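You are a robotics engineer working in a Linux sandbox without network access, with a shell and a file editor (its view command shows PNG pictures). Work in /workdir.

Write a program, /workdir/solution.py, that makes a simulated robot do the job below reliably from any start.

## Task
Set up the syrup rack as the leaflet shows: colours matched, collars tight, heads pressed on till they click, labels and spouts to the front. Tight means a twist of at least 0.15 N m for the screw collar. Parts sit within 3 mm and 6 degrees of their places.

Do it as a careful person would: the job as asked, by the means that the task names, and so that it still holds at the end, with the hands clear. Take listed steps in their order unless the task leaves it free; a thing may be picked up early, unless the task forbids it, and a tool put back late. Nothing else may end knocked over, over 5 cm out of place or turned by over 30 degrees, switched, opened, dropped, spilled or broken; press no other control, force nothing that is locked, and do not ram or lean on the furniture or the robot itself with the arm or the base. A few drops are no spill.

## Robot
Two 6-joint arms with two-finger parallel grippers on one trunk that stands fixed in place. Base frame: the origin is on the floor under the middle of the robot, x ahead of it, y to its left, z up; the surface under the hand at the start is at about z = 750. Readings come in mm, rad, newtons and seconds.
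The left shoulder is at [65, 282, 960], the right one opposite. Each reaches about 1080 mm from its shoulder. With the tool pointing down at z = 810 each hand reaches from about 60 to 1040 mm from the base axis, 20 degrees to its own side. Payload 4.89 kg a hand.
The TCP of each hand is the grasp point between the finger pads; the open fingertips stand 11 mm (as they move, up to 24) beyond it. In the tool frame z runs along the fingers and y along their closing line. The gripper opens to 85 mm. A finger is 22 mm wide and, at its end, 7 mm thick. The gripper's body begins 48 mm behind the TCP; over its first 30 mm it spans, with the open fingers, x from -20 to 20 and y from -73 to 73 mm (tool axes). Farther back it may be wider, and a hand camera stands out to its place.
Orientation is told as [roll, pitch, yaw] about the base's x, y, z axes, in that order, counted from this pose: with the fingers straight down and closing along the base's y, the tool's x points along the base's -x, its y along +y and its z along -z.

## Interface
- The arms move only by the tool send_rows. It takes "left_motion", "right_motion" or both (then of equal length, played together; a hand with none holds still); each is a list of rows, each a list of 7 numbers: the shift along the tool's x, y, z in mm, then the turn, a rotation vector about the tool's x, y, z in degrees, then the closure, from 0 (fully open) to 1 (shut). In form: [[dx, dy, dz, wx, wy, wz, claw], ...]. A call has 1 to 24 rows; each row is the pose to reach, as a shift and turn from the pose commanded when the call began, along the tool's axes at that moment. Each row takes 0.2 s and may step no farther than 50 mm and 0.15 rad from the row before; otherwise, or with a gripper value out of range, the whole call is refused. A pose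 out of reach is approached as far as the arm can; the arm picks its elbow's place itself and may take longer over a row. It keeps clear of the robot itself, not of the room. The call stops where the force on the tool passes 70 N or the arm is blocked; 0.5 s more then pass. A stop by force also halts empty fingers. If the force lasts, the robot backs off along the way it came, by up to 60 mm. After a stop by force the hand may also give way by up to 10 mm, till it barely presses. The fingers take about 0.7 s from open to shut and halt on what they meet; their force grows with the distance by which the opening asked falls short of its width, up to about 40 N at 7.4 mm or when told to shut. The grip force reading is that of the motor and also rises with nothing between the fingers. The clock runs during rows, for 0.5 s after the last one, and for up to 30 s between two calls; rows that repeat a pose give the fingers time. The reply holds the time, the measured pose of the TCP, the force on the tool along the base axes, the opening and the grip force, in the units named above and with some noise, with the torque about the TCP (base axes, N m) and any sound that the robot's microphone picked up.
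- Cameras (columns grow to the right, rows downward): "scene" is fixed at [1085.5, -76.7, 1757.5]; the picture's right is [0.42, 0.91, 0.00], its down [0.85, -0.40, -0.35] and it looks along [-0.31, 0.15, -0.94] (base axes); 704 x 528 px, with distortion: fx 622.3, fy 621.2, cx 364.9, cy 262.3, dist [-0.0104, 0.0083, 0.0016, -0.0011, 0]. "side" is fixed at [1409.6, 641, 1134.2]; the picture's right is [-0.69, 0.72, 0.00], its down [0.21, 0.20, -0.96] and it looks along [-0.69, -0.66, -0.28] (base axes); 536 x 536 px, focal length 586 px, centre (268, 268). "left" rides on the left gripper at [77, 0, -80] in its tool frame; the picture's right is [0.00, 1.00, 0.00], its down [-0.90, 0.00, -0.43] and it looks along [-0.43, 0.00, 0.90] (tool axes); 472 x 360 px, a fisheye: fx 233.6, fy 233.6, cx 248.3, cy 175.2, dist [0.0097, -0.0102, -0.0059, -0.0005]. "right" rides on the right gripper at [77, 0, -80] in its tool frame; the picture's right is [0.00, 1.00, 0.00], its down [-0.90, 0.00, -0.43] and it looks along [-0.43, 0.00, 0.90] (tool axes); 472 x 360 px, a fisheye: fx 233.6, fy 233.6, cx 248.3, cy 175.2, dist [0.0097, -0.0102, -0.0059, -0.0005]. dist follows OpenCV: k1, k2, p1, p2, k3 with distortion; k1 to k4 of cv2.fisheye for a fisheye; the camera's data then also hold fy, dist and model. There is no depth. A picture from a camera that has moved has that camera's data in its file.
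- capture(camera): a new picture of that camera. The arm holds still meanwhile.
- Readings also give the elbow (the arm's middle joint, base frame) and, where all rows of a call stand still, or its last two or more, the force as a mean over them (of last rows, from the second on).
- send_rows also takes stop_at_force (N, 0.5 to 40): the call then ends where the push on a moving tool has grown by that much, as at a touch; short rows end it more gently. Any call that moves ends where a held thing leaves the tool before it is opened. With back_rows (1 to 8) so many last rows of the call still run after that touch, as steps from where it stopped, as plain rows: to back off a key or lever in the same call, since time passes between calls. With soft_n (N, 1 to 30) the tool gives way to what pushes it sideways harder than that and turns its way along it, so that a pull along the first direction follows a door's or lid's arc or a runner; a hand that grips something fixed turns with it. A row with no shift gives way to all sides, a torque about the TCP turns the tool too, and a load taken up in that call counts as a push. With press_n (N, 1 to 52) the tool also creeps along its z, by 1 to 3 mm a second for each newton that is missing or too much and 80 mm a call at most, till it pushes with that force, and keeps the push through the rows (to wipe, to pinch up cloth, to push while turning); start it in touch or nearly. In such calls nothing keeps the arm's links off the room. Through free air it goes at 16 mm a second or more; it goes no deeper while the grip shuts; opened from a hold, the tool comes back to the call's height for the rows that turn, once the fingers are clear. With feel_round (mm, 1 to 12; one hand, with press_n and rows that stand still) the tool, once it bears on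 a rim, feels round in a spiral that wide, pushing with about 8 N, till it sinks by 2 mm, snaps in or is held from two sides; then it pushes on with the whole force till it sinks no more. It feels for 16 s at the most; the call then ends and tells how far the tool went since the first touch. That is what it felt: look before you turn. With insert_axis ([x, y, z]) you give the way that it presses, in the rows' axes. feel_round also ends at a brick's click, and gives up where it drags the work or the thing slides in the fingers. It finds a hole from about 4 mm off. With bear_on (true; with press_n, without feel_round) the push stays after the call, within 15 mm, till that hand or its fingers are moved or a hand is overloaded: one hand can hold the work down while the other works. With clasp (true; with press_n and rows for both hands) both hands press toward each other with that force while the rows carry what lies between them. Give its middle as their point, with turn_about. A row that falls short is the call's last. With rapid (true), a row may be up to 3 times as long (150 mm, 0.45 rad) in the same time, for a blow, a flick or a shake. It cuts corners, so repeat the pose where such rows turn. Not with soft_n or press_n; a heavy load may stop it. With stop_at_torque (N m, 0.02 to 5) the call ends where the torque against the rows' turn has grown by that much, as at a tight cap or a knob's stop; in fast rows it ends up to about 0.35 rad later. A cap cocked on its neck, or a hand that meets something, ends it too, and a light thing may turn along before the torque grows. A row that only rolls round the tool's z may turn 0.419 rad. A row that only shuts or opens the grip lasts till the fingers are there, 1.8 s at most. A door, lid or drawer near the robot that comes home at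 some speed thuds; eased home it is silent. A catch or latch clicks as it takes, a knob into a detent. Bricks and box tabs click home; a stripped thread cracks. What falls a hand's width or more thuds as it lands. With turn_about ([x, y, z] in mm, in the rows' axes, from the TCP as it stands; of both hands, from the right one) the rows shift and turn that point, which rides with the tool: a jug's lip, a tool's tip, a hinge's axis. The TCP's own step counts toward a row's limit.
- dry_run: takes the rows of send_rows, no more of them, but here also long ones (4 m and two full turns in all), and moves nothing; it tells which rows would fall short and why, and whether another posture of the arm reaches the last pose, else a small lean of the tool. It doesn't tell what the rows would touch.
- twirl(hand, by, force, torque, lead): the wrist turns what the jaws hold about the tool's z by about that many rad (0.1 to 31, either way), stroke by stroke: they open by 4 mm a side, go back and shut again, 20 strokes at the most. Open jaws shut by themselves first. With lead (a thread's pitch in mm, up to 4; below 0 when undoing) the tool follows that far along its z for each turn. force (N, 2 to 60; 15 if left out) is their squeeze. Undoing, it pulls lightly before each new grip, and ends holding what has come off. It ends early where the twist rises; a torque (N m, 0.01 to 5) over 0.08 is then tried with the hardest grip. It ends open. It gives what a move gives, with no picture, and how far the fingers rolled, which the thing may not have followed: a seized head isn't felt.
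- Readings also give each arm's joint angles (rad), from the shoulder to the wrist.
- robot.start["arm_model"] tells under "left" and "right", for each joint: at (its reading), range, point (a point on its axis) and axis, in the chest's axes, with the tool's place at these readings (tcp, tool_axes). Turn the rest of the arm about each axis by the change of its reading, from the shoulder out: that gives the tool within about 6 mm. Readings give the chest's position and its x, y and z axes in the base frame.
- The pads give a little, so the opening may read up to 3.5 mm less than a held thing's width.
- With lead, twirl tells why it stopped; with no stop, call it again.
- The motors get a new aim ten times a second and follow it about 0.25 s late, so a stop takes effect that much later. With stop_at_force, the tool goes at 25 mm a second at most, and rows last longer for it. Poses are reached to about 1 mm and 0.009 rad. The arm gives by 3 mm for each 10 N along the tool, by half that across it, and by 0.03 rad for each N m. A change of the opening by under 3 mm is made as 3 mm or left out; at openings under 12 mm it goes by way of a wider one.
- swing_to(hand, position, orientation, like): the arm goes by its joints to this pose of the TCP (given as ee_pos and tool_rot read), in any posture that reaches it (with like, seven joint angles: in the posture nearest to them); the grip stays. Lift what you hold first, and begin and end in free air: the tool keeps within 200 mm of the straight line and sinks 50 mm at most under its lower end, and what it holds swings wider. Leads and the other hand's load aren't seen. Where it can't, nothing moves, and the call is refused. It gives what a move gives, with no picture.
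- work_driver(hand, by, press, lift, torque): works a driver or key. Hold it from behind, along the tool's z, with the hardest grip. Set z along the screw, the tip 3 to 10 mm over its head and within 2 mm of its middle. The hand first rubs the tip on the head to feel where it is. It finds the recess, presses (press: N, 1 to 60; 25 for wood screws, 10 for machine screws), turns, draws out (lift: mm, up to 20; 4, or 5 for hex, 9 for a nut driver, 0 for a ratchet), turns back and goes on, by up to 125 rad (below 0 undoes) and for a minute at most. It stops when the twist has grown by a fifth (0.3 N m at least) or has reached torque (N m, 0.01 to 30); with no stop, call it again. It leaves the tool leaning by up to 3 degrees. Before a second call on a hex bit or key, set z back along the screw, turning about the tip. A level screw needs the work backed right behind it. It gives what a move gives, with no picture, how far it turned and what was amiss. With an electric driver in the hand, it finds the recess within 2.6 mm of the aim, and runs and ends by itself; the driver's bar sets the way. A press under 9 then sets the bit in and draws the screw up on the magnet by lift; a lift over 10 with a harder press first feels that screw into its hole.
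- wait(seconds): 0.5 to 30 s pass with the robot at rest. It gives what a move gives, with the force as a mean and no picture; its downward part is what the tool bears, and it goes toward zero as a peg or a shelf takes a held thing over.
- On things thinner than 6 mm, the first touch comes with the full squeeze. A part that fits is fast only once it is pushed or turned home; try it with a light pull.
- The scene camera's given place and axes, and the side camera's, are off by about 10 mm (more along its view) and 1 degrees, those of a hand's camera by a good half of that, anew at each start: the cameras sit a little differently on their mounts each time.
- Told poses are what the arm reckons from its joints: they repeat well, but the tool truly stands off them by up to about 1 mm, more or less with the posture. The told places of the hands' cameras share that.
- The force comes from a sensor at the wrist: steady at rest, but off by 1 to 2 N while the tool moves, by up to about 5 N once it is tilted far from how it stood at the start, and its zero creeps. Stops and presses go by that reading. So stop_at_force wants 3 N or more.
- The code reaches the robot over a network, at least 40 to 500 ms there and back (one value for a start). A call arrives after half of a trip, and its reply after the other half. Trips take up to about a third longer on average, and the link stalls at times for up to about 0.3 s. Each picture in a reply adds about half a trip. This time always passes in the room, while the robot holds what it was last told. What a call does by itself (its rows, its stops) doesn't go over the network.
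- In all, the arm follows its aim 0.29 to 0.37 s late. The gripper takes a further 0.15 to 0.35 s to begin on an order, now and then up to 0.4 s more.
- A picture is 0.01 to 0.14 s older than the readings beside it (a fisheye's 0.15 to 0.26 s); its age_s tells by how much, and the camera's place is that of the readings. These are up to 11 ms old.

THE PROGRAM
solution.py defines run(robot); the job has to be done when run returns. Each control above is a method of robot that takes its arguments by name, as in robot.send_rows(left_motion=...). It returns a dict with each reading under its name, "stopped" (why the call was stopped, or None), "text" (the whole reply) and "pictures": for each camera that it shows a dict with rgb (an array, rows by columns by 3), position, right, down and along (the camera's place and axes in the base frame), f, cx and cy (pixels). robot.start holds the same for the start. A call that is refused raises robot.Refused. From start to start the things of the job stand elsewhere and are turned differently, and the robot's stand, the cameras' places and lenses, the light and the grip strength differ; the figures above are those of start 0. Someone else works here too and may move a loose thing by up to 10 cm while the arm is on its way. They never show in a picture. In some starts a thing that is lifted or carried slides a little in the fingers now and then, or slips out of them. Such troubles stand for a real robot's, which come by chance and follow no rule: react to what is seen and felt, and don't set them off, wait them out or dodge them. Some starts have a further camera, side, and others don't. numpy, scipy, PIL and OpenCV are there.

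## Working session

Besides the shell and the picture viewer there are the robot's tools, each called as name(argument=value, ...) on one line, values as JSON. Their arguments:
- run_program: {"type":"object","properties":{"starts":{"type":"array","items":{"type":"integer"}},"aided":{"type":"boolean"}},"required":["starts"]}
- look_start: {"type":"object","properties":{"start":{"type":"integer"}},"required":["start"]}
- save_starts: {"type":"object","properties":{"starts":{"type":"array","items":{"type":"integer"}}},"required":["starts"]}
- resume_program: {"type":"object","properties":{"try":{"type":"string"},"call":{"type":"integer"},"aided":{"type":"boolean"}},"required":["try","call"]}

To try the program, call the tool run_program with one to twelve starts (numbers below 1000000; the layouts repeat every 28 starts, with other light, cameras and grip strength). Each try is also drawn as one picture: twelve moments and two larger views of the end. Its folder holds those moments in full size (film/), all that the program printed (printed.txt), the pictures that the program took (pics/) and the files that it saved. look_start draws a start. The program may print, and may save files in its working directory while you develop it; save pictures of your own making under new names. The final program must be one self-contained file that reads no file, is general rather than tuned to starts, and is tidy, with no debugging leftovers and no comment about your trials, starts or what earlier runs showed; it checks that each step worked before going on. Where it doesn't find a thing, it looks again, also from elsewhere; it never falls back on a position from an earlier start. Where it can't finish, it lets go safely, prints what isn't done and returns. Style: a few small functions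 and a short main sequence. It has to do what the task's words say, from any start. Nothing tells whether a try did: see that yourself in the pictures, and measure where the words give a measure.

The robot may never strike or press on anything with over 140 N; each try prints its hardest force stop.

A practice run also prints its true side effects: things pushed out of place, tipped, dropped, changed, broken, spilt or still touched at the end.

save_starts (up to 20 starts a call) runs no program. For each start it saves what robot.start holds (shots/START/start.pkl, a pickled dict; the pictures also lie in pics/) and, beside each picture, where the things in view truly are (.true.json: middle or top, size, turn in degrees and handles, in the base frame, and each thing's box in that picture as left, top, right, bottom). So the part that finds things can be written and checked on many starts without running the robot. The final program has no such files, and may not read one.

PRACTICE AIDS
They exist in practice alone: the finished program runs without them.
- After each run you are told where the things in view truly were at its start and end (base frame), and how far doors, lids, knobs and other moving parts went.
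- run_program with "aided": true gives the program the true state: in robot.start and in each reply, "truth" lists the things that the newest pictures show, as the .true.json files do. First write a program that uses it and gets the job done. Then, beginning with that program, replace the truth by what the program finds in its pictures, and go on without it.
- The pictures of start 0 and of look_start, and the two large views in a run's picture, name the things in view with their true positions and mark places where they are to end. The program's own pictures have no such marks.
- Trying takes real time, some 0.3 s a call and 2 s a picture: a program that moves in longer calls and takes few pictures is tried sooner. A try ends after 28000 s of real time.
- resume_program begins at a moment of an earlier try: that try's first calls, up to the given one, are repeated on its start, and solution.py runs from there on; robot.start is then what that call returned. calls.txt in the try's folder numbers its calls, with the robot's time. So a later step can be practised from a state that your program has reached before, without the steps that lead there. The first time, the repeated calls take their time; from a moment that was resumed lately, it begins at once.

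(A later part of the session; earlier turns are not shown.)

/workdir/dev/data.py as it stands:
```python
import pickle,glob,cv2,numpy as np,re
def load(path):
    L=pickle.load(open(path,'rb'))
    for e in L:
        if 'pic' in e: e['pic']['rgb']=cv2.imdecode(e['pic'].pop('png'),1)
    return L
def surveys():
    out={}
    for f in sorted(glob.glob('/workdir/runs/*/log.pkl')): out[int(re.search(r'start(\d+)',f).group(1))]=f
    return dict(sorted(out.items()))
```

```bash
cd /workdir && cat src/70_looking.py src/80_handling.py
```

```text
# ---------------------------------------------------------------- looking

# For the right hand, mirrored for the left: the spot in view, and the heading, lean and length of the line of sight.
SURVEY = [((700, -300), 0, 25, 440), ((740, -280), 80, 30, 470), ((720, -260), 150, 10, 430),
          ((660, -260), 0, 0, 430), ((720, -300), -80, 30, 470), ((760, -20), 20, 18, 425)]
PARKED = np.array([420, -520, 1130])


def viewpoint(target, heading, lean, distance):
    """The pose of the tool whose camera has the target a little above the middle of its picture."""
    return shift(*target) @ turn(Z, heading) @ turn(Y, -lean) @ shift(z=distance) @ turn(Y, 15) @ DOWN @ shift(-77, 0, 80)


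def survey(hand):
    views, mirror = [], SIDES[hand.side]
    for spot, heading, lean, distance in SURVEY:
        hand.travel(viewpoint(np.r_[spot, TABLE] * mirror, heading * mirror[1], lean, distance))
        views.append(hand.look())
    return views


def look_around(hand, target, count=3, distance=290):
    """Pictures of the target from sides as different as the arm can reach."""
    poses = np.array([viewpoint(target, *way, distance) for way in grid(circle(20), (15, 25, 38))])
    joints, things = backward(hand.side, poses), hand.scene.besides(hand.load)
    usable = joint_room(joints) > 0.05
    usable[usable] = hand.clearance(joints[usable], OPEN, things, TABLE + 110) > 25
    poses = poses[usable]
    eyes = apply(poses, np.array([[77, 0, -80]]))[:, 0]
    chosen, views = [int(length(eyes - hand.pose[:3, 3]).argmin())] if len(poses) else [], []
    while 0 < len(chosen) < count:
        chosen.append(int(length(eyes[:, None] - eyes[chosen]).min(1).argmax()))
    for k in sorted(set(chosen), key=lambda k: joints[usable][k, 5]):
        hand.travel(poses[k])
        views.append(hand.look())
    return views


class Cell:
    """The robot's two hands and what they know of the table."""

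    def __init__(self, robot):
        self.scene = Scene()
        self.hands = [Hand(robot, side, self.scene) for side in SIDES]

    def use(self, hand):
        """Gets the other hand out of the way."""
        for other in self.hands:
            if other is not hand:
                park(other)
        return hand

    def nearest(self, place):
        return self.use(min(self.hands, key=lambda hand: length(ARM_BASE * SIDES[hand.side] - place)))

    def get_to_know(self):
        views = []
        for hand in self.hands:
            hand.glide(shift(z=60) @ hand.pose)
        for hand in self.hands:
            own = survey(self.use(hand))
            hand.camera_error = calibrate(own)
            views += own
        for thing in self.scene.things:
            if thing is self.scene.pumps["green"]:
                views += look_around(self.use(self.hands[1]), apply(self.scene.board.pose, np.array([[45, 0, 0]]))[0])
            self.scene.find(thing, views)
        for thing in (self.scene.rack, *self.scene.flasks.values()):
            if thing.sure:
                self.scene.find_front(thing, views)
        self.scene.map_room(views)

    def look_for(self, thing):
        """Finds the thing anew: about where it was last, then over the whole table."""
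        views = []
        if thing.pose is not None:
            target = np.r_[thing.place[:2], TABLE + 40]
            views = look_around(self.nearest(target), target, 4, 340)
            self.scene.find(thing, views)
        for hand in self.hands:
            if not thing.sure:
                views += survey(self.use(hand))
                self.scene.find(thing, views)
        if not thing.sure:
            raise Trouble(f"the {thing} is nowhere to be seen")
        if not thing.faces_known:
            self.scene.find_front(thing, views)

    def know(self, thing):
        """Makes sure that the thing's pose is known, and which side is its front."""
        if not thing.sure:
            self.look_for(thing)
        if not thing.faces_known and upright(thing):
            self.scene.find_front(thing, look_around(self.nearest(thing.place), thing.place, 4, 260))


def park(hand):
    pose = shift(*PARKED * SIDES[hand.side]) @ DOWN
    if length(hand.pose[:3, 3] - pose[:3, 3]) > 20:
        hand.travel(pose)


def confirm(hand, view, thing, riders=(), reach=4.0):
    """Refits the thing, with what rides on it, to a new picture; it is in trouble if that doesn't show it there."""
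    others = hand.scene.besides(thing, *riders)
    freedom = STANDING if upright(thing) else np.array([3, 3, 1, 0.02, 0.02, 0.05])
    motion = fit(thing, thing.pose, [view], others, freedom, reach, riders=riders) @ inv(thing.pose)
    others += [rider.at(motion @ rider.pose) for rider in riders]
    rating = rate(thing, (motion @ thing.pose)[None], [view], others)[0]
    if rating < (0.45 if thing.kind == "rack" else 0.27):
        thing.sure = False
        raise Trouble(f"the {thing} is not where it was")
    for member in (thing, *riders):
        member.pose = motion @ member.pose
    return rating


def check_hold(hand, view, carried):
    """Measures how the load sits in the fingers: while it still rests it can only have shifted, later only have slid."""
    load, pose, closing = hand.load, hand.pose @ hand.hold, hand.pose[:3, 1]
    across = unit(np.cross(closing, Z))
    spins = range(-24, 25, 4) if load.kind == "head" and upright(load) else [0]
    poses = np.array([shift(z=-drop) @ pose @ turn(Z, spin) for drop in range(0, 13 if carried else 1, 2) for spin in spins])
    pose = poses[np.argmax(rate(load, poses, [view], [], 1.2) * (1 - 0.01 * (pose[2, 3] - poses[:, 2, 3])))]
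    freedom = np.r_[(0.2, 1.5, 3) if carried else (2, 2, 0.05), 0.002, 0.002, 0.2 if len(spins) > 1 else 0.002]
    load.pose = fit(load, pose, [view], [], freedom, 2.5, np.array([across, closing, np.cross(across, closing)]).T)
    hand.hold = inv(hand.pose) @ load.pose
    return rate(load, load.pose[None], [view], [])[0]

# ---------------------------------------------------------------- taking and placing

STANDOFF = 75
SPIRAL = sorted((spot for spot in grid(range(-3, 4), range(-3, 4)) @ [[1, 0, 0], [0.5, 0.866, 0]] if length(spot) < 3.1), key=length)


def grips(rolls, leans, points, backs, cost=0):
    """Poses of the tool in a thing's frame that come at a point of it, each with a cost for leaning and hanging back."""
    return [(shift(*point) @ turn(Z, roll) @ turn(Y, lean) @ DOWN @ shift(z=-back), cost + abs(lean) / 10 + (back - backs[0]) / 8)
            for roll, lean, point, back in itertools.product(rolls, leans, points, backs)]


class Manner:
    """How a thing is taken: the widths between the pads, the opening to come with, the lift that frees it, the grips."""

    def __init__(self, widths, opening, lift, ways):
        self.widths, self.opening, self.lift = widths, opening, lift
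        self.grips, self.costs = map(np.array, zip(*ways))


BY_FACES = grips(circle(90), range(-90, 91, 15), (32 * Z, 8 * Z), (0, 8, 15))
BY_EDGES = grips([roll for roll in circle(15) if roll % 90], range(-90, 91, 15), (32 * Z, 8 * Z, -20 * Z), (0, 8), 12)
UPRIGHT_MANNERS = {
    "flask": Manner((46, 54), 68, 45, BY_FACES),
    "pump": Manner((12, 20), 40, 135, grips(circle(15), range(-30, 31, 10), [-3 * Z], [22])),
    "collar": Manner((31, 39), 54, 35, grips(circle(15), range(-20, 21, 10), [0 * Z], [17])),
    "head": Manner((21, 29), 46, 35, grips((90, 270, 75, 105, 255, 285, 62, 118, 242, 298), range(-20, 21, 10), [3 * Z], [19])),
    "rack": Manner((16, 24), 42, 20, grips((90, 270), range(-20, 21, 10), (-35 * X, 35 * X), [20])),
}
TIPPED_MANNERS = {"flask": [UPRIGHT_MANNERS["flask"], Manner((46, 68), 78, 45, BY_EDGES)]}


def manners(thing):
    return [UPRIGHT_MANNERS[thing.kind]] if upright(thing) else TIPPED_MANNERS.get(thing.kind, [])


def awkwardness(hand, poses, manner, things, floor):
    """For each pose of the tool, a cost for how near it comes to things and to the arm's limits; inf if too near."""
    stations = np.stack([poses @ shift(z=-back) for back in (0, 18, 42, STANDOFF)]
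                        + [shift(z=share * manner.lift) @ poses for share in (0.4, 1)], 1)
    joints = backward(hand.side, stations)
    room, gap = joint_room(joints).min(1), np.full(len(poses), -1.0)
    room[np.abs(joints - joints[:, :1]).max((1, 2)) > 1] = -1
    if (room > 0).any():
        gap[room > 0] = hand.clearance(joints[room > 0], manner.opening, things, floor).min(1)
    return np.where(gap > 1, np.maximum(9 - gap, 0) ** 2 / 6 + np.maximum(0.3 - room, 0) * 15, np.inf)


def plan(cell, thing, goals, costs):
    """The best hand, manner, grip and goal for bringing the thing to one of the goals; None if there is no way."""
    others, floor = cell.scene.besides(thing), TABLE + (7 if thing.kind == "flask" else 0)
    best, least = None, np.inf
    for manner, hand in itertools.product(manners(thing), cell.hands):
        at_start = manner.costs + awkwardness(hand, thing.pose @ manner.grips, manner,
                                              others + [thing] * (thing.kind == "flask"), floor)
        usable = [k for k in np.argsort(at_start)[:40] if at_start[k] < least]
        for goal, cost in zip(goals, costs):
            if usable and cost + at_start.min() < least:
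                total = cost + at_start[usable] + awkwardness(hand, goal @ manner.grips[usable], manner, others, floor)
                if total.min() < least:
                    best, least = (hand, manner, manner.grips[usable[total.argmin()]], goal), total.min()
    return best


def take(cell, thing, goals, costs):
    """Picks the thing up so that it can be brought to one of the goals; gives the hand and that goal."""
    chosen = plan(cell, thing, goals, costs)
    if chosen is None:
        raise Trouble(f"no hand has a free grip on the {thing}")
    hand, manner, grip, goal = chosen
    cell.use(hand)
    hand.opening = hand.parting = manner.opening
    hand.travel(thing.pose @ grip @ shift(z=-STANDOFF))
    planned = thing.pose
    confirm(hand, hand.look(), thing)
    if thing.kind in ("pump", "collar") and upright(thing):
        thing.pose = shift(*thing.place - planned[:3, 3]) @ planned
    if length(planned[:3, 3] - thing.place) > 6:
        raise Trouble(f"the {thing} has shifted")
    hand.glide(thing.pose @ grip @ shift(z=-STANDOFF + 15))
    touched = hand.feel(thing.pose @ grip, 6, 5)
    if not touched:
        hand.settle_at(thing.pose @ grip)
        hand.spread(0)
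    if touched or not manner.widths[0] < hand.width < manner.widths[1]:
        thing.sure = False
        thing.missed_at += [thing.place] * (hand.width < 3)
        leave(hand)
        raise Trouble(f"the fingers did not get the {thing}")
    hand.load, hand.hold = thing, inv(hand.pose) @ thing.pose
    check_hold(hand, hand.look(), carried=False)
    hand.origin = thing.pose
    hand.glide(shift(z=manner.lift) @ hand.pose, 15)
    return hand, goal


def leave(hand):
    hand.let_go()
    hand.glide(hand.pose @ shift(z=-STANDOFF), 15)


def lower(hand, goal, start, beyond=4):
    """Brings the load straight down from that height over its goal till it touches; tells how high it is then."""
    hand.settle_at(shift(z=start) @ goal @ inv(hand.hold))
    hand.feel(shift(z=-start - beyond) @ hand.pose, 16 if hand.load.kind == "rack" else 5)
    return hand.load.place[2] - goal[2, 3]


def insert(hand, goal, start, sunk, pitch, beyond=6):
    """Lowers the load toward its goal; where it meets a rim above the height sunk, it tries spots round about."""
    height = start
    for offset in SPIRAL:
        height = lower(hand, shift(*pitch * offset) @ goal, min(start, height + 3), beyond)
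        if height < sunk:
            return height
    hand.glide(shift(z=start - height) @ hand.pose, 15)
    raise Trouble(f"the {hand.load} does not go into its place")


def set_down(hand, goal):
    thing, lift = hand.load, UPRIGHT_MANNERS[hand.load.kind].lift
    hand.travel(shift(z=lift) @ goal @ inv(hand.hold))
    lower(hand, goal, lift if thing.kind == "pump" else 18, 12)
    leave(hand)
    thing.pose = goal
```

```bash
cd /workdir && cat src/90_job.py; cat dev/trace_tail.py; cat dev/traced.txt
```

```text
# ---------------------------------------------------------------- the steps of the leaflet

IN_POCKET = 59  # heights of a part's middle over that of the rack (flask) or of the flask (the others)
SEATS = {"pump": 79, "collar": 65, "head": 112}
LOOSE = 5  # how much higher a collar sits before it is screwed on
TWIST = 0.28


def pocket(scene, colour):
    return scene.rack.pose @ shift(POCKETS[colour], 0, IN_POCKET)


def free_spots(scene, thing):
    """Poses in which the thing could stand on bare table, well away from all else, with a cost for the way there."""
    spots = GROUND[::5, ::5].reshape(-1, 3)
    gaps = np.min([other.gap(spots + height * Z) for other in scene.besides(thing) for height in (10, 120)], 0)
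    costs = (np.maximum(130 - gaps, 0) / 15 + length(spots - scene.rack.place) / 200
             + np.maximum(length((spots - ARM_BASE)[:, :2]) - 740, 0) / 20)
    costs[(scene.room_at(spots) < 48) | (gaps < 55)] = np.inf
    best = [k for k in np.argsort(costs)[:40:5] if np.isfinite(costs[k])]
    rests = resting(thing.shape, turns(circle(30)))
    return [shift(*spots[k]) @ rest for k in best for rest in rests], np.repeat(costs[best], len(rests))


def stand_aside(cell, flask):
    """Stands the flask upright on a free spot; if it is hemmed in, a neighbour goes first."""
    loose = [other for other in cell.scene.flasks.values() if other.sure and not other.home]
    for each in sorted(loose, key=lambda other: length(other.place - flask.place)):
        goals, costs = free_spots(cell.scene, each)
        if plan(cell, each, goals, costs):
            set_down(*take(cell, each, goals, costs))
            each.sure = False
            return
    raise Trouble(f"no hand has a free grip on the {flask}")


def reach_shortfall(cell, racks):
    """For each pose of the rack: by how much (mm) its farthest pocket lies beyond the easy reach of a hand."""
    pockets = apply(racks, grid(list(POCKETS.values()), [0], [0]))
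    right, left = (length((pockets - ARM_BASE * mirror)[..., :2]).max(-1) for mirror in SIDES.values())
    return np.maximum(np.maximum(right - 875, left - 850), 0)


def rack_places(cell):
    """Poses for the rack, best first: within reach of both hands, on bare table and near to where it stands."""
    scene, rack = cell.scene, cell.scene.rack
    ways = grid(np.arange(-160, 161, 8), np.arange(-160, 161, 8), np.arange(-90, 91, 6))
    poses = np.array([shift(x, y) @ rack.pose @ turn(Z, angle) for x, y, angle in ways])
    costs = reach_shortfall(cell, poses) / 4 + length(ways[:, :2]) / 100 + np.abs(ways[:, 2]) / 90
    outline = grid(np.linspace(-115, 115, 13), [-43, 0, 43], [0])
    room = scene.room_at(apply(poses, outline)).min(1)
    costs += np.maximum(20 - room, 0) / 10
    found = []
    for k in np.argsort(np.where(room >= 10, costs, np.inf))[:min(600, (room >= 10).sum())]:
        way = apply(np.array(between(rack.pose, poses[k], 30)), outline) + 12 * Z
        if min(other.gap(way[len(way) // 3:]).min() for other in scene.besides(rack)) > 8 and len(found) < 20:
            found.append(k)
    return poses[found], costs[found]


def set_up_rack(cell):
    scene, rack = cell.scene, cell.scene.rack
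    cell.know(rack)
    if reach_shortfall(cell, rack.pose) < 10:
        return True
    poses, costs = rack_places(cell)
    better = reach_shortfall(cell, poses) < reach_shortfall(cell, rack.pose) - 10
    if not plan(cell, rack, poses[better], costs[better]):
        return True
    hand, goal = take(cell, rack, poses[better], costs[better])
    hand.glide(shift(z=20) @ goal @ inv(hand.hold), 15)
    lower(hand, goal, 12)
    leave(hand)
    rack.pose = goal
    confirm(hand, hand.look(), rack)


def right_flask(cell, colour):
    flask = cell.scene.flasks[colour]
    cell.know(flask)
    if upright(flask):
        return True
    stand_aside(cell, flask)


def sits(part, goal):
    askew = abs(heading_of(inv(goal) @ part.pose)) > 4 and part.kind in ("flask", "head")
    return length(part.place - goal[:3, 3]) < 6 and upright(part) and not askew


def release(hand, goal):
    """Lets the load go in its place, and looks whether it stays there."""
    part = hand.load
    leave(hand)
    part.pose = goal
    confirm(hand, hand.look(), part)


def seat_flask(cell, colour):
    scene, flask = cell.scene, cell.scene.flasks[colour]
    cell.know(scene.rack)
    cell.know(flask)
    flask.home = sits(flask, pocket(scene, colour))
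    if flask.home:
        return True
    if not (upright(flask) and plan(cell, flask, [pocket(scene, colour)], [0])):
        return stand_aside(cell, flask)
    hand, goal = take(cell, flask, [pocket(scene, colour)], [0])
    hand.travel(shift(z=110) @ goal @ inv(hand.hold))
    view = hand.look()
    check_hold(hand, view, carried=True)
    confirm(hand, view, scene.rack, scene.riders())
    scene.rack.sure = False
    if insert(hand, pocket(scene, colour), 38, 14, 1.4) < -4:
        raise Trouble(f"there is no pocket under the {flask}")
    scene.rack.sure = True
    release(hand, pocket(scene, colour))


def seat(scene, part, colour):
    """The part's pose on what stands in that colour's pocket, turned like the rack."""
    below = [thing for thing in scene.stack(colour) if thing is not part]
    height = pocket(scene, colour)[2, 3] + SEATS[part.kind]
    return shift(*below[-1].place[:2], height) @ turn(Z, heading_of(scene.rack.pose))


def bring(cell, part, colour, rise, spins):
    """Takes the part and holds it over its flask; gives the hand and the part's goal as measured from there."""
    scene = cell.scene
    aim = seat(scene, part, colour)
    hand, goal = take(cell, part, [aim @ spin for spin in spins], np.zeros(len(spins)))
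    hand.travel(shift(z=rise) @ goal @ inv(hand.hold))
    view = hand.look()
    check_hold(hand, view, carried=True)
    flask, *riders = scene.stack(colour)
    confirm(hand, view, flask, riders)
    if riders:
        confirm(hand, view, riders[-1], riders[:-1], 1.5)
    return hand, seat(scene, part, colour) @ inv(aim) @ goal


def insert_pump(cell, colour):
    pump = cell.scene.pumps[colour]
    cell.know(pump)
    pump.home = sits(pump, seat(cell.scene, pump, colour))
    if pump.home:
        return True
    hand, goal = bring(cell, pump, colour, 140, turns(circle(30)))
    insert(hand, goal, 130, 15, 1.5)
    release(hand, goal)


def put_on_collar(cell, colour):
    collar = cell.scene.collars[colour]
    cell.know(collar)
    loose = shift(z=LOOSE) @ seat(cell.scene, collar, colour)
    collar.home = sits(collar, loose)
    if collar.home:
        return True
    hand, goal = bring(cell, collar, colour, 75, turns(circle(30)))
    insert(hand, goal, 58, 24, 1.5, 0)
    release(hand, shift(z=LOOSE) @ goal)


def upright_grip(cell, pose, manner, things):
    """The hand that best reaches that place with its fingers straight down, and the tool's pose for it."""
    poses = pose @ np.array(turns(circle(15))) @ DOWN
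    costs = np.array([awkwardness(hand, poses, manner, things, TABLE) + length(hand.pose[:3, 3] - pose[:3, 3]) / 50
                      - poses[:, :3, 0] @ hand.pose[:3, 0] for hand in cell.hands])
    if np.isinf(costs.min()):
        raise Trouble("no hand reaches the flask from above")
    which, k = np.unravel_index(costs.argmin(), costs.shape)
    return cell.use(cell.hands[which]), poses[k]


def tighten_collar(cell, colour):
    scene, collar = cell.scene, cell.scene.collars[colour]
    goal = seat(scene, collar, colour)
    hand, pose = upright_grip(cell, goal @ shift(z=LOOSE + 17), UPRIGHT_MANNERS["collar"], scene.besides(collar))
    hand.opening = hand.parting = UPRIGHT_MANNERS["collar"].opening
    hand.travel(pose @ shift(z=-STANDOFF))
    flask, pump, _ = scene.stack(colour)
    confirm(hand, hand.look(), flask, [pump, collar])
    pose[:2, 3] = flask.place[:2]
    if hand.feel(pose, 6, 5):
        leave(hand)
        raise Trouble(f"something is in the way over the {flask}")
    hand.reply = reply = hand.robot.twirl(hand=hand.side, by=18, force=20, torque=TWIST, lead=3)
    leave(hand)
    collar.pose = seat(scene, collar, colour)
    confirm(hand, hand.look(), collar)
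    return "twist" in (reply["stopped"] or "")


def ease_off(hand, free):
    for _ in range(4):
        if hand.push > free + 3:
            hand.glide(shift(z=(hand.push - free) / 2.4) @ hand.pose, 8)


def press_head(cell, colour):
    head = cell.scene.heads[colour]
    cell.know(head)
    hand, goal = bring(cell, head, colour, 60, [np.eye(4)])
    free, hand.heard = hand.push, []
    on_stem = lower(hand, shift(*5 * hand.pose[:3, 1]) @ goal, 24, 0)
    height = insert(hand, goal, on_stem + 3, on_stem - 2.5, 1.0, 8 - on_stem + 3)
    check_hold(hand, hand.look(), carried=True)
    hand.glide(head.pose @ turn(Z, heading_of(inv(head.pose) @ goal)) @ inv(hand.hold))
    hand.feel(shift(z=-30) @ hand.pose, 40, 2)
    ease_off(hand, free)
    release(hand, goal)
    head.home = any("snap" in sound for sound in hand.heard)
    return head.home


def persist(step, cell, *arguments):
    """Repeats the step till it reports success; after trouble, what is held goes back to where it was."""
    for _ in range(7):
        try:
            for hand in cell.hands:
                if hand.load:
                    set_down(hand, hand.origin)
            if step(cell, *arguments):
                return
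        except Trouble as trouble:
            print(trouble)
    raise Trouble("gave up")


def run(robot):
    cell = Cell(robot)
    try:
        cell.get_to_know()
        for colour in COLOURS:
            persist(right_flask, cell, colour)
        persist(set_up_rack, cell)
        for steps in ([seat_flask], [insert_pump], [put_on_collar, tighten_collar], [press_head]):
            for colour in COLOURS:
                for step in steps:
                    persist(step, cell, colour)
        cell.use(None)
    except Trouble as trouble:
        print("Not done:", trouble)


# ================= development only: record and trace
import pickle as _pk, time as _time, traceback as _tb, functools as _ft, os as _os
_LOG, _TR, _ST = [], [], {'depth': 0, 'truth': []}
np.set_printoptions(precision=2, suppress=True, linewidth=200)
def _say(*a): _TR.append('%3d ' % len(_LOG) + ' ' * _ST['depth'] + ' '.join(str(x) for x in a))
def _p(P): return 'None' if P is None else '(%.1f %.1f %.1f h%.1f t%.1f)' % (*P[:3, 3], heading_of(P), tilt_of(P))
_NAMES = {'cream': 'vanilla', 'orange': 'caramel', 'green': 'mint'}
def _true(th):
    n = {'flask': _NAMES.get(th.colour, '') + ' flask', 'pump': th.colour + ' pump', 'head': th.colour + ' pump head', 'collar': 'screw collar', 'rack': 'syrup rack'}.get(th.kind)
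    c = [t for t in _ST['truth'] if t['name'] == n]
    if not c or th.pose is None: return ''
    mine = apply(th.pose, np.array([{'pump': (0, 0, -48), 'head': (0, -14, 0)}.get(th.kind, (0, 0, 0))], float))[0]
    t = min(c, key=lambda t: length(mine - t['centre']))
    return 'err%s true h%s t%s' % ((mine - t['centre']).round(1), t.get('yaw'), t.get('tilt'))
def _s(x):
    if isinstance(x, Thing): return str(x)
    if isinstance(x, Hand): return x.side
    if isinstance(x, np.ndarray) and x.shape == (4, 4): return _p(x)
    if isinstance(x, (float, np.floating)): return '%.2f' % x
    if isinstance(x, (str, int, bool, np.bool_)): return str(x)
    if isinstance(x, tuple): return ' '.join(_s(y) for y in x)
    return ''
_SNAPS = []
def _snap():
    c = _ST.get('cell')
    if c: _SNAPS.append((len(_LOG), [{k: v for k, v in vars(t).items() if k != 'shape'} for t in c.scene.things], c.scene.room,
        [dict(reply={k: v for k, v in h.reply.items() if k != 'pictures'}, opening=h.opening, camera_error=h.camera_error, hold=h.hold, origin=h.origin, load=c.scene.things.index(h.load) if h.load else None) for h in c.hands]))
_ci = Cell.__init__
def _init(c, r): _ci(c, r); _ST['cell'] = c
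Cell.__init__ = _init
def _wrap(f, quiet=False):
    @_ft.wraps(f)
    def g(*a, **k):
        if not quiet: _say(f.__name__, _s(a)); _ST['depth'] += 1; _snap()
        t0 = _time.process_time(); r = None
        try:
            r = f(*a, **k); return r
        finally:
            if not quiet: _ST['depth'] -= 1
            ths = [x for x in a if isinstance(x, Thing)] or [x.load for x in a if isinstance(x, Hand) and x.load]
            h = [x for x in a if isinstance(x, Hand)]
            if quiet or _s(r): _say(f.__name__, _s(a) if quiet else '', '->', _s(r), *([_p(ths[0].pose), '' if ths[0].sure else 'UNSURE', '' if ths[0].faces_known else 'FACES?', _true(ths[0])] if ths and quiet else []),
                               *(['hold', six_of(h[0].hold @ DOWN) * [1, 1, 1, 57.3, 57.3, 57.3]] if 'hold' in f.__name__ and h and h[0].hold is not None else []))
    return g
for _n in _LOUD.split():
    if _n in globals(): globals()[_n] = _wrap(globals()[_n])
for _n in _QUIET.split():
    if '.' in _n:
        _c, _m = _n.split('.')
        if hasattr(globals()[_c], _m): setattr(globals()[_c], _m, _wrap(getattr(globals()[_c], _m), True))
    elif _n in globals(): globals()[_n] = _wrap(globals()[_n], True)
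_print = print
def print(*a): _say('PRINT', *a); _snap(); _print(len(_LOG), *a)
_WAS = {}
def _watch(r):
    if not r.get('truth') or 'left_ee_pos' not in r: return
    tools = [inv(tool_pose(sd, r)) for sd in SIDES]
    collars = [k for k in _WAS if k.startswith('screw collar')]
    for t in r['truth']:
        c = np.array(t['centre']); rel = [apply(P, c[None])[0] for P in tools]; key = t['name']
        if key == 'screw collar':
            cost = lambda k: min(length(_WAS[k][0] - c), *[length(a - b) + 1 for a, b in zip(_WAS[k][1], rel)])
            if len([k for k in _WAS if k.startswith(key)]) < 3 and (not collars or min(map(cost, collars)) > 10): key += str(len([k for k in _WAS if k.startswith(key)]))
            elif collars: key = min(collars, key=cost); collars.remove(key)
        if key in _WAS:
            c0, rel0, t0 = _WAS[key]
            if length(c - c0) > 2.5 and min(length(a - b) for a, b in zip(rel, rel0)) > 3.1:
                j = int(np.argmin([length(x) for x in rel0]))
                _say('!! MOVED', key, c0, '->', c, 'yaw', t0.get('yaw'), t.get('yaw'), 'tilt', t0.get('tilt'), t.get('tilt'), *(['in tool', rel0[j].round(1), rel[j].round(1)] if length(rel0[j]) < 110 else []))
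        _WAS[key] = c, rel, t
class _Rec:
    def __init__(s, r):
        s._r, s.Refused = r, r.Refused; s.start = {k: v for k, v in r.start.items() if k != 'truth'}
        _ST['start'] = {k: v for k, v in s.start.items() if k != 'pictures'}
    def __getattr__(s, n):
        def f(**k):
            r = getattr(s._r, n)(**k); e = {a: b for a, b in r.items() if a != 'pictures'}
            if r.get('pictures'): e['pictures'] = {c: {**p, 'rgb': cv2.imencode('.png', p['rgb'])[1]} for c, p in r['pictures'].items()}
            _LOG.append((n, k, e))
            _watch(r)
            if n == 'capture': _ST['truth'] = r.get('truth') or []
            extra = {a: b for a, b in r.items() if b is not None and not a.startswith(('left_', 'right_', 'chest', 'truth', 'pictures', 'text', 'time_s', 'left joints', 'right joints'))}
            opt = {a: b for a, b in k.items() if 'motion' not in a and a != 'camera'}
            if n != 'capture' and (extra or (opt and list(opt) != ['stop_at_force'])) and not (str(r.get('stopped')).count('changed by as much') and 'heard' not in extra):
                sd = k.get('hand') or ('left' if 'left_motion' in k else 'right')
                _say('*', n, opt, r[sd + '_ee_pos'], 'F', r[sd + '_wrist_force'], 'T', r[sd + '_wrist_torque'], 'w', r[sd + '_gripper_width'], str({a: b for a, b in extra.items() if not a.startswith('stopped in')}).replace("the force on the tool changed by as much as was asked; the commanded pose now lies on the row's", 'FORCE')[:260])
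            return {a: b for a, b in r.items() if a != 'truth'}
        return f
_run = run
def run(robot):
    t0 = _time.time()
    try: _run(_Rec(robot))
    except Exception: _say(_tb.format_exc()); _print(_tb.format_exc()[-600:])
    finally:
        import resource
        _say('real %.0f s, cpu %.0f s, %d MB' % (_time.time() - t0, _time.process_time(), resource.getrusage(0).ru_maxrss / 1000))
        open('trace.txt', 'w').write('\n'.join(_TR) + '\n')
        if type(robot).__name__ != 'Replay': _pk.dump((_ST['start'], _LOG), open('rec.pkl', 'wb')); _pk.dump(_SNAPS, open('snaps.pkl', 'wb'))
right_flask stand_aside set_up_rack seat_flask insert_pump put_on_collar tighten_collar press_head set_down
Scene.find Scene.find_front confirm check_hold lower plan take
```

```bash
cd /workdir && ls -t dev | head -30 && cat dev/t16.py && cat dev/t15.py | head -50 && cat dev/rp.py && cat dev/dry.py
```

```text
t16.py
dry.py
rp.py
traced.txt
trace_tail.py
replay.py
tr.sh
t12.py
build.py
t14.py
t13.py
env.py
t8.py
par.sh
t11b.py
t11.py
t10.py
t9.py
t7.py
t6.py
t5.py
t4.py
t3.py
survey_tail.py
t2.py
t_cal.py
data.py
base.py
kin.py
truth.py
# relative head/stem fit on pictures where the head is on the stem
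exec(open('/workdir/dev/rp.py').read())
import re
res=[]
for d in sorted(glob.glob('runs/015_*'))[int(sys.argv[1])::2]:
    run=d[5:]; L=open(d+'/trace.txt').read().split('\n'); st=None
    for l in L:
        m=re.match(r'\s*(\d+)\s+press_head +(\w+)$',l.rstrip())
        if m: st=dict(col=m[2]); continue
        if not st: continue
        m=re.match(r'\s*(\d+)\s+lower .*-> +(\S+) \(\S+ \S+ (\S+)',l)
        if m: st.setdefault('zt',float(m[3])); continue
        m=re.match(r'\s*(\d+)\s+check_hold (\w+) .*true h\S+ t(\S+) +hold \[(.*)\]',l)
        if m and 'zt' not in st: st['hold']=nudge(np.array(m[4].split(),float)/[1,1,1,57.3,57.3,57.3])@inv(DOWN); continue
        if m and float(m[3])<3:
            k=int(m[1]); v=cview(run,k); c=cell_at(run,k); S=c.scene; col=st['col']
            head=S.heads[col].at(shift(z=950-st['zt'])@v.tool@st['hold']); fl,pu,co=S.stack(col)[:3]
            P=shift(*head.place[:2],905.5); pu=pu.at(P); co=co.at(P@shift(z=-14)); F=np.array([5,5,.02,1e-4,1e-4,.2])
            H=fit(head,head.pose,[v],[],F,3)
            out=[]
            for main,rid in((pu,[co]),(pu,[]),(co,[pu])):
                Q=fit(main,main.pose,[v],[head.at(H)],STANDING,3,riders=rid)
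                out.append(((H-Q)[:3,3]@v.tool[:3,:3])[:2])
            print(run[-2:],k,col,'roll %.0f'%(57.3*six_of(st['hold']@DOWN)[5]),'zt',st['zt'],'hx',((H-head.pose)[:3,3]@v.tool[:3,:3])[:2],*out,'r %.2f %.2f'%(rate([head.at(H)],[v],[]),rate([pu.at(Q@shift(z=14)),co.at(Q)],[v],[head.at(H)])),flush=True); st=None
# helpers for looking into a recorded try
exec(open('/workdir/dev/env.py').read())
import replay as RP
def rec(name):
    start,log=RP.recorded(name); return start,log
def view_at(log,k,err=np.zeros(6)):
    """k = call number (1-based) of a capture"""
    n,a,r=log[k-1]; assert n=='capture',n
    j=k-2
    while 'left_ee_pos' not in log[j][2]: j-=1
    p=r['pictures'][a['camera']]; p={**p,'rgb':cv2.imdecode(p['rgb'],1)}
    v=View(p,robot_balls(log[j][2]),err); v.read=log[j][2]; v.camera=a['camera']; v.truth=r.get('truth'); v.tool=tool_pose(a['camera'],v.read); return v
def cal(name,log):
    f=f'/workdir/cache/cal_{name}.pkl'
    if not os.path.exists(f):
        E={}
        for s in SIDES:
            ks=[k+1 for k,e in enumerate(log) if e[0]=='capture' and e[1]['camera']==s][:6]
            E[s]=calibrate([view_at(log,k) for k in ks])
        pickle.dump(E,open(f,'wb'))
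    return pickle.load(open(f,'rb'))
def cview(name,k):
    s,log=rec(name); E=cal(name,log); return view_at(log,k,E[log[k-1][1]['camera']])
def cell_at(name,k):
    """the program's state at the last snapshot up to call k"""
    sn=[x for x in pickle.load(open(f'/workdir/runs/{name}/snaps.pkl','rb')) if x[0]<=k][-1]
    c=Cell(types.SimpleNamespace(start={})); c.scene.room=sn[2]
    for t,d in zip(c.scene.things,sn[1]): vars(t).update(d)
    for h,d in zip(c.hands,sn[3]): vars(h).update(d); h.load=None if d['load'] is None else c.scene.things[d['load']]
    return c
# kinematic stand-in: tests plans and routes only
exec(open('/workdir/dev/env.py').read())
import traceback
POSE={}; W={}; STAT={}
Hand.pose=property(lambda h:POSE[h.side]); Hand.width=property(lambda h:W[h.side]); Hand.push=0
def send(h,poses,**o):
    for a,b in zip([h.pose]+list(poses),poses):
        d=six_of(inv(a)@b); assert length(d[:3])<50 and length(d[3:])<0.15,('step',d)
    J=backward(h.side,np.array(poses)); STAT['rows']+=len(poses)+5
    g=h.clearance(J,h.width,[t for t in h.scene.besides(h.load) if length(t.place-STAT.get('at',0))>1])
    if joint_room(J).min()<-0.06: STAT['log'].append('limit %.2f %s'%(joint_room(J).min(),np.nan_to_num(np.minimum(J-JOINT_RANGE[:,0],JOINT_RANGE[:,1]-J),nan=-1).min(0).argmin()))
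    if STAT.get('travel') and g.min()<3: STAT['log'].append('gap %.0f'%g.min())
    POSE[h.side]=poses[-1]; W[h.side]=h.opening or STAT['w']; h.heard.append('snap'); h.mind_load(); return False
Hand.send=send; Hand.look=lambda h:None
_tr=Hand.travel
def tr(h,p): STAT['travel']=1; _tr(h,p); STAT['travel']=0
Hand.travel=tr
confirm=lambda *a,**k:1; check_hold=lambda *a,**k:1
_take=take
_plan=plan
def plan(c,t,G,C):
    r=_plan(c,t,G,C)
    if r:
        h,m,g,goal=r; STAT['w']=m.widths[0]+3; lean=180-tilt_of(g); pl=180-tilt_of(t.pose@g)
        if lean>1 or pl>1 or t.kind=='rack': STAT['log'].append('%s:%s %.0f>%.0f%s'%(h.side[0],str(t).replace(' ','_'),pl,lean,' EDGE'*(m.opening>70)))
    return r
def lower(h,goal,start,beyond=4):
    h.settle_at(shift(z=start)@goal@inv(h.hold)); h.glide(goal@inv(h.hold)); return 12 if start==24 else 0
def know(c,t): t.sure=True
Cell.know=know; Cell.get_to_know=lambda c:None
def dry(poses,room):
    POSE.update(right=shift(577,-234,1120)@DOWN,left=shift(659,309,1130)@DOWN); W.update(left=85,right=85); STAT.update(rows=0,log=[])
    i=Cell.__init__
    def init(c,r):
        i(c,r); c.scene.room=room; STAT['cell']=c
        for t,p in zip(c.scene.things,poses): t.pose=p; t.sure=True
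    Cell.__init__=init
    try: run(types.SimpleNamespace(start={},twirl=lambda **k:{'stopped':'twist','fingers rolled':9}))
    finally: Cell.__init__=i
if __name__=='__main__':
  for s in ([int(a) for a in sys.argv[2:]] or sorted(surveys()))[int(sys.argv[1])::2]:
    poses,room=pickle.load(open(f'cache/found{s}.pkl','rb')); t0=time.time()
    print=lambda *a:STAT['log'].append('PRINT '+' '.join(map(str,a)))
    dry(poses,room); del print
    print(s,'%.0fs'%(time.time()-t0),'rows',STAT['rows'],'rack',length(STAT['cell'].scene.rack.place-poses[2][:3,3]).round(),*dict.fromkeys(STAT['log']),sep=' | ',flush=True)cat: dev/t15.py: No such file or directory
```

```bash
cd /workdir && ls runs | tail -30; for s in 63 66 70 71 75 78 79; do echo == $s; grep -E '!!|PRINT' runs/015_start$s/trace.txt | cut -c1-170 | tail -7; done
```

```text
012_start21
012_start22
012_start23
012_start25
012_start27
013_start5
014_start29
014_start30
014_start32
014_start33
014_start34
014_start36
014_start37
014_start41
014_start44
014_start45
014_start46
014_start52
015_start56
015_start59
015_start63
015_start66
015_start67
015_start68
015_start70
015_start71
015_start75
015_start77
015_start78
015_start79
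== 63
427  !! MOVED orange pump head [793. 287. 776.] -> [793. 288. 768.] yaw 89.0 89.0 tilt 0 0 in tool [12.3  6.  21.5] [12.7  5.1 29.8]
439 PRINT the orange flask is not where it was
456 PRINT the orange flask is not where it was
461  !! MOVED orange pump head [793. 287. 777.] -> [793. 288. 768.] yaw 88.0 90.0 tilt 0 0 in tool [11.8  5.6 21.6] [12.3  4.7 30.7]
473 PRINT the orange flask is not where it was
490 PRINT the orange flask is not where it was
490 PRINT Not done: gave up
== 66
422 PRINT the orange flask is not where it was
439 PRINT the orange flask is not where it was
455 PRINT the orange flask is not where it was
472 PRINT the orange flask is not where it was
477  !! MOVED orange pump head [844. 286. 777.] -> [843. 288. 768.] yaw 94.0 95.0 tilt 0 0 in tool [14.3  6.6 19.5] [14.7  4.3 28.5]
489 PRINT the orange flask is not where it was
489 PRINT Not done: gave up
== 70
485  !! MOVED screw collar1 [727.  34. 893.] -> [718.  35. 892.] yaw -116.0 -116.0 tilt 4 0 in tool [-3.1 -5.  72.4] [120.6 170.1 -64.2]
613 PRINT the orange head does not go into its place
619  !! MOVED orange pump head [747. 236. 772.] -> [747. 238. 767.] yaw 77.0 86.0 tilt 18 21 in tool [11.  -4.4 22.7] [ 9.5 -5.7 28. ]
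663  !! MOVED orange pump head [717.  20. 944.] -> [718.  20. 940.] yaw -3.0 -3.0 tilt 15 10 in tool [11.3 -3.8 21.4] [11.6 -4.2 14.2]
682 PRINT the orange flask is not where it was
699 PRINT the collar is not where it was
699 PRINT Not done: gave up
== 71
360  !! MOVED orange pump head [747. 181. 771.] -> [746. 181. 767.] yaw 75.0 73.0 tilt 19 22 in tool [10.1  4.8 23.8] [ 9.1  3.3 28. ]
374 PRINT the orange flask is not where it was
395 PRINT the orange flask is not where it was
402  !! MOVED orange pump head [747. 177. 771.] -> [746. 178. 768.] yaw 73.0 71.0 tilt 18 22 in tool [11.5  5.2 22. ] [11.   3.9 25.2]
416 PRINT the orange flask is not where it was
436 PRINT the orange flask is not where it was
436 PRINT Not done: gave up
== 75
495  !! MOVED orange pump head [844. 286. 765.] -> [850. 284. 766.] yaw 126.0 74.0 tilt 76 90 in tool [ 8.6 -5.8 25.3] [ 8.4  0.5 24.3]
610 PRINT the orange head does not go into its place
624  !! MOVED orange pump head [849. 284. 765.] -> [854. 283. 764.] yaw 51.0 49.0 tilt 94 91 in tool [ 7.8 -4.7 25.6] [10.  -0.1 26.8]
627  !! MOVED orange pump head [854. 284. 799.] -> [794. 213. 768.] yaw 49.0 -97.0 tilt 91 180 in tool [ 9.9  0.  27.1] [ 53.9  55.9 230.3]
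627 PRINT the orange head slipped out of the fingers
645 PRINT the fingers did not get the orange head
645 PRINT Not done: gave up
== 78
346 PRINT no hand has a free grip on the cream head
346 PRINT no hand has a free grip on the cream head
346 PRINT no hand has a free grip on the cream head
346 PRINT no hand has a free grip on the cream head
346 PRINT no hand has a free grip on the cream head
346 PRINT no hand has a free grip on the cream head
346 PRINT Not done: gave up
== 79
425  !! MOVED wooden tray [ 602. -487.  757.] -> [ 597. -502.  757.] yaw 115.0 121.0 tilt 0 0 in tool [-36.5  94.7  22.5] [-27.1 108.7  30.4]
427 PRINT the fingers did not get the orange head
446  !! MOVED wooden tray [ 597. -502.  757.] -> [ 610. -491.  757.] yaw 121.0 125.0 tilt 0 0
448 PRINT the fingers did not get the orange head
464  !! MOVED wooden tray [ 610. -491.  757.] -> [ 637. -493.  757.] yaw 125.0 131.0 tilt 0 0
466 PRINT the fingers did not get the orange head
466 PRINT Not done: gave up
```

```bash
cd /workdir && grep -h "twirl" runs/015_start56/trace.txt | cut -c1-420 | head -2; grep -h "left the tool" runs/01[45]*/trace.txt | cut -c1-330 | head -3; grep -h "snap" runs/015_start5*/trace.txt | cut -c1-260 | head -4; ls runs/015_start56; cat dev/build.py; cat dev/env.py; cat dev/replay.py | head -40
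```

```text
247  * twirl {'hand': 'left', 'by': 18, 'force': 20, 'torque': 0.28, 'lead': 3} [809.5, 27.8, 909.3] F [-0.3, 1.0, 0.4] T [-0.17, -0.03, 0.01] w 52.1 {'stopped': 'the twist at the wrist rose to the torque asked for', 'fingers rolled': 9.25, 'strokes': 5}
273  * twirl {'hand': 'left', 'by': 18, 'force': 20, 'torque': 0.28, 'lead': 3} [764.3, -31.0, 910.5] F [-0.2, 0.7, 0.3] T [-0.1, -0.02, 0.0] w 51.2 {'stopped': 'the twist at the wrist rose to the torque asked for', 'fingers rolled': 9.495, 'strokes': 5}
301  * send_rows {} [815.7, 132.6, 972.7] F [0.5, -0.2, 0.0] T [0.03, 0.03, 0.03] w 0.0 {'stopped': 'stopped in row 8 (left hand): the held thing left the tool; the commanded pose is now the measured one', 'heard': 'thud'}
475  * send_rows {} [737.2, 167.4, 978.0] F [-0.2, 0.4, -0.2] T [-0.05, -0.03, 0.02] w 0.0 {'stopped': 'stopped in row 9 (left hand): the held thing left the tool; the commanded pose is now the measured one', 'heard': 'thud'}
627  * send_rows {} [799.5, 135.5, 998.3] F [0.1, 0.1, 0.0] T [-0.02, -0.02, 0.0] w 0.0 {'stopped': 'stopped in row 19 (left hand): the held thing left the tool; the commanded pose is now the measured one', 'heard': 'thud'}
331  * send_rows {'stop_at_force': 40} [809.0, 25.5, 960.5] F [-1.3, 2.6, 36.8] T [-0.08, 0.01, 0.02] w 24.4 {'heard': 'snap'}
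357  * send_rows {'stop_at_force': 40} [764.9, -30.4, 960.7] F [-2.9, 1.7, 35.3] T [-0.09, 0.01, 0.02] w 24.8 {'heard': 'snap'}
385  * send_rows {'stop_at_force': 40} [721.2, -88.8, 961.2] F [-2.1, 4.2, 39.1] T [-0.05, -0.01, 0.03] w 24.8 {'heard': 'snap'}
441  * send_rows {'stop_at_force': 40} [685.2, -155.4, 961.0] F [-3.1, 2.5, 37.6] T [0.05, 0.06, 0.03] w 24.8 {'heard': 'snap'}
calls.txt
film
film.png
pics
printed.txt
rec.pkl
snaps.pkl
solution.py
trace.txt
import glob,sys
src=''.join(open(f).read() for f in sorted(glob.glob('/workdir/src/*.py')))
if 'final' not in sys.argv:
    src+='\n_LOUD="%s"\n_QUIET="%s"\n'%tuple(open('/workdir/dev/traced.txt').read().strip().split('\n'))+open('/workdir/dev/trace_tail.py').read()
open('/workdir/solution.py','w').write(src); compile(src,'solution.py','exec'); print(src.count('\n'),'lines')
import sys,time,glob,os,pickle,types; sys.path.insert(0,'/workdir/dev')
for _f in sorted(glob.glob('/workdir/src/*.py')): exec(compile(open(_f).read(),_f,'exec'))
from data import *; from mont import *
np.set_printoptions(precision=2,suppress=True,linewidth=200)
def views_of(s):
    L=load(surveys()[s]); f=f'/workdir/cache/cal{s}.pkl'; T={}
    for e in L:
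        for t in e['truth']: T.setdefault((t['name'],tuple(t['centre'])),t)
    L=L[1:]
    if not os.path.exists(f):
        pickle.dump({c:calibrate([View(e['pic'],robot_balls(e['read']),np.zeros(6)) for e in L if e['tag']=='survey' and e['cam']==c]) for c in SIDES},open(f,'wb'))
    E=pickle.load(open(f,'rb')); V=[]
    for e in L:
        v=View(e['pic'],robot_balls(e['read']),E[e['cam']]); v.tag=e['tag']; v.read=e['read']; v.camera=e['cam']; V.append(v)
    return V,list(T.values())
FL={'vanilla':'cream','caramel':'orange','mint':'green'}
def true_things(T):
    out=[]
    for t in T:
        n=t['name']; P=shift(*t['centre'])@turn(Z,t.get('yaw',0)); w=n.split()
        if n=='syrup rack': th=Thing('rack','dark',P)
        elif w[-1]=='flask': th=Thing('flask',FL[w[0]],P)
        elif w[-1]=='pump': th=Thing('pump',w[0],P@shift(z=48))
        elif w[-1]=='head': th=Thing('head',w[0],P@shift(y=14))
        elif w[-1]=='collar': th=Thing('collar','dark',P)
        elif n.startswith('wide'): th=Thing('board','pale',shift(*t['centre'][:2],756)@turn(Z,t['yaw']-90))
        elif n=='leaflet': th=Thing('leaflet','pale',shift(*t['centre'][:2],750)@turn(Z,t['yaw']-90)@shift(96.5-74,0,132.6))
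        else: continue
        th.t=t; out.append(th)
    return out
def overlay(v,things,scale=3,about=None,size=60,col=(0,0,255)):
    im=cv2.resize(v.rgb[...,::-1],None,fx=scale,fy=scale,interpolation=cv2.INTER_CUBIC)
    for th in things:
        _,_,p,m,l=th.shape.outline(th.pose[None],v.eye); ok=~np.any([o.hides(p,v.eye) for o in things],0)
        for u in (v.project(p[ok])+.5)*scale-.5: cv2.circle(im,tuple(np.round(u*16).astype(int)),14,col,-1,cv2.LINE_AA,4)
    if about is not None:
        c=((v.project(np.array([about],float))[0]+.5)*scale).astype(int); r=size*scale
        im=cv2.copyMakeBorder(im,2*r,2*r,2*r,2*r,cv2.BORDER_CONSTANT); c=np.clip(c,-r,np.array(im.shape[1::-1])-3*r)+2*r
        im=im[c[1]-r:c[1]+r,c[0]-r:c[0]+r]
    return im
# replay.py RUN : runs the built solution.py against a recorded try; writes /tmp/replay/trace.txt
import sys,pickle,cv2,os,glob
class End(BaseException): pass
def recorded(name): return pickle.load(open(glob.glob(f'/workdir/runs/{name}/rec.pkl')[0],'rb'))
class Replay:
    replaying=True; Refused=KeyError
    def __init__(s,name,upto=1e9): s.start,s.log=recorded(name); s.k=0; s.upto=upto
    def __getattr__(s,n):
        def f(**k):
            if s.k>=min(len(s.log),s.upto): raise End(s.k)
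            if n=='send_rows' and s.log[s.k][0]=='capture': return dict(s.log[s.k-1][2])
            while n=='capture' and s.k<len(s.log)-1 and s.log[s.k][0]=='send_rows':
                a,r=s.log[s.k][1:]; s.k+=1
                for h in s.cell.hands:
                    if h.side+'_motion' in a: h.reply=r
            if s.log[s.k][0]!=n: raise End(s.k)
            r=dict(s.log[s.k][2]); s.k+=1
            if 'pictures' in r: r['pictures']={c:{**p,'rgb':cv2.imdecode(p['rgb'],1)} for c,p in r['pictures'].items()}
            return r
        return f
def replay(name,upto=1e9,own=False):
    f=f'/workdir/runs/{name}/solution.py' if own else '/workdir/solution.py'
    G={}; exec(compile(open(f).read(),f,'exec'),G); os.makedirs('/tmp/replay',exist_ok=True); os.chdir('/tmp/replay')
    C=G['Cell']; i=C.__init__
    def init(s,r): i(s,r); G['cell']=Replay.cell=s
    C.__init__=init
    try: G['run'](Replay(name,upto))
    except End as e: print('log ends at',e)
    os.chdir('/workdir'); return G
if __name__=='__main__': replay(sys.argv[1])
```

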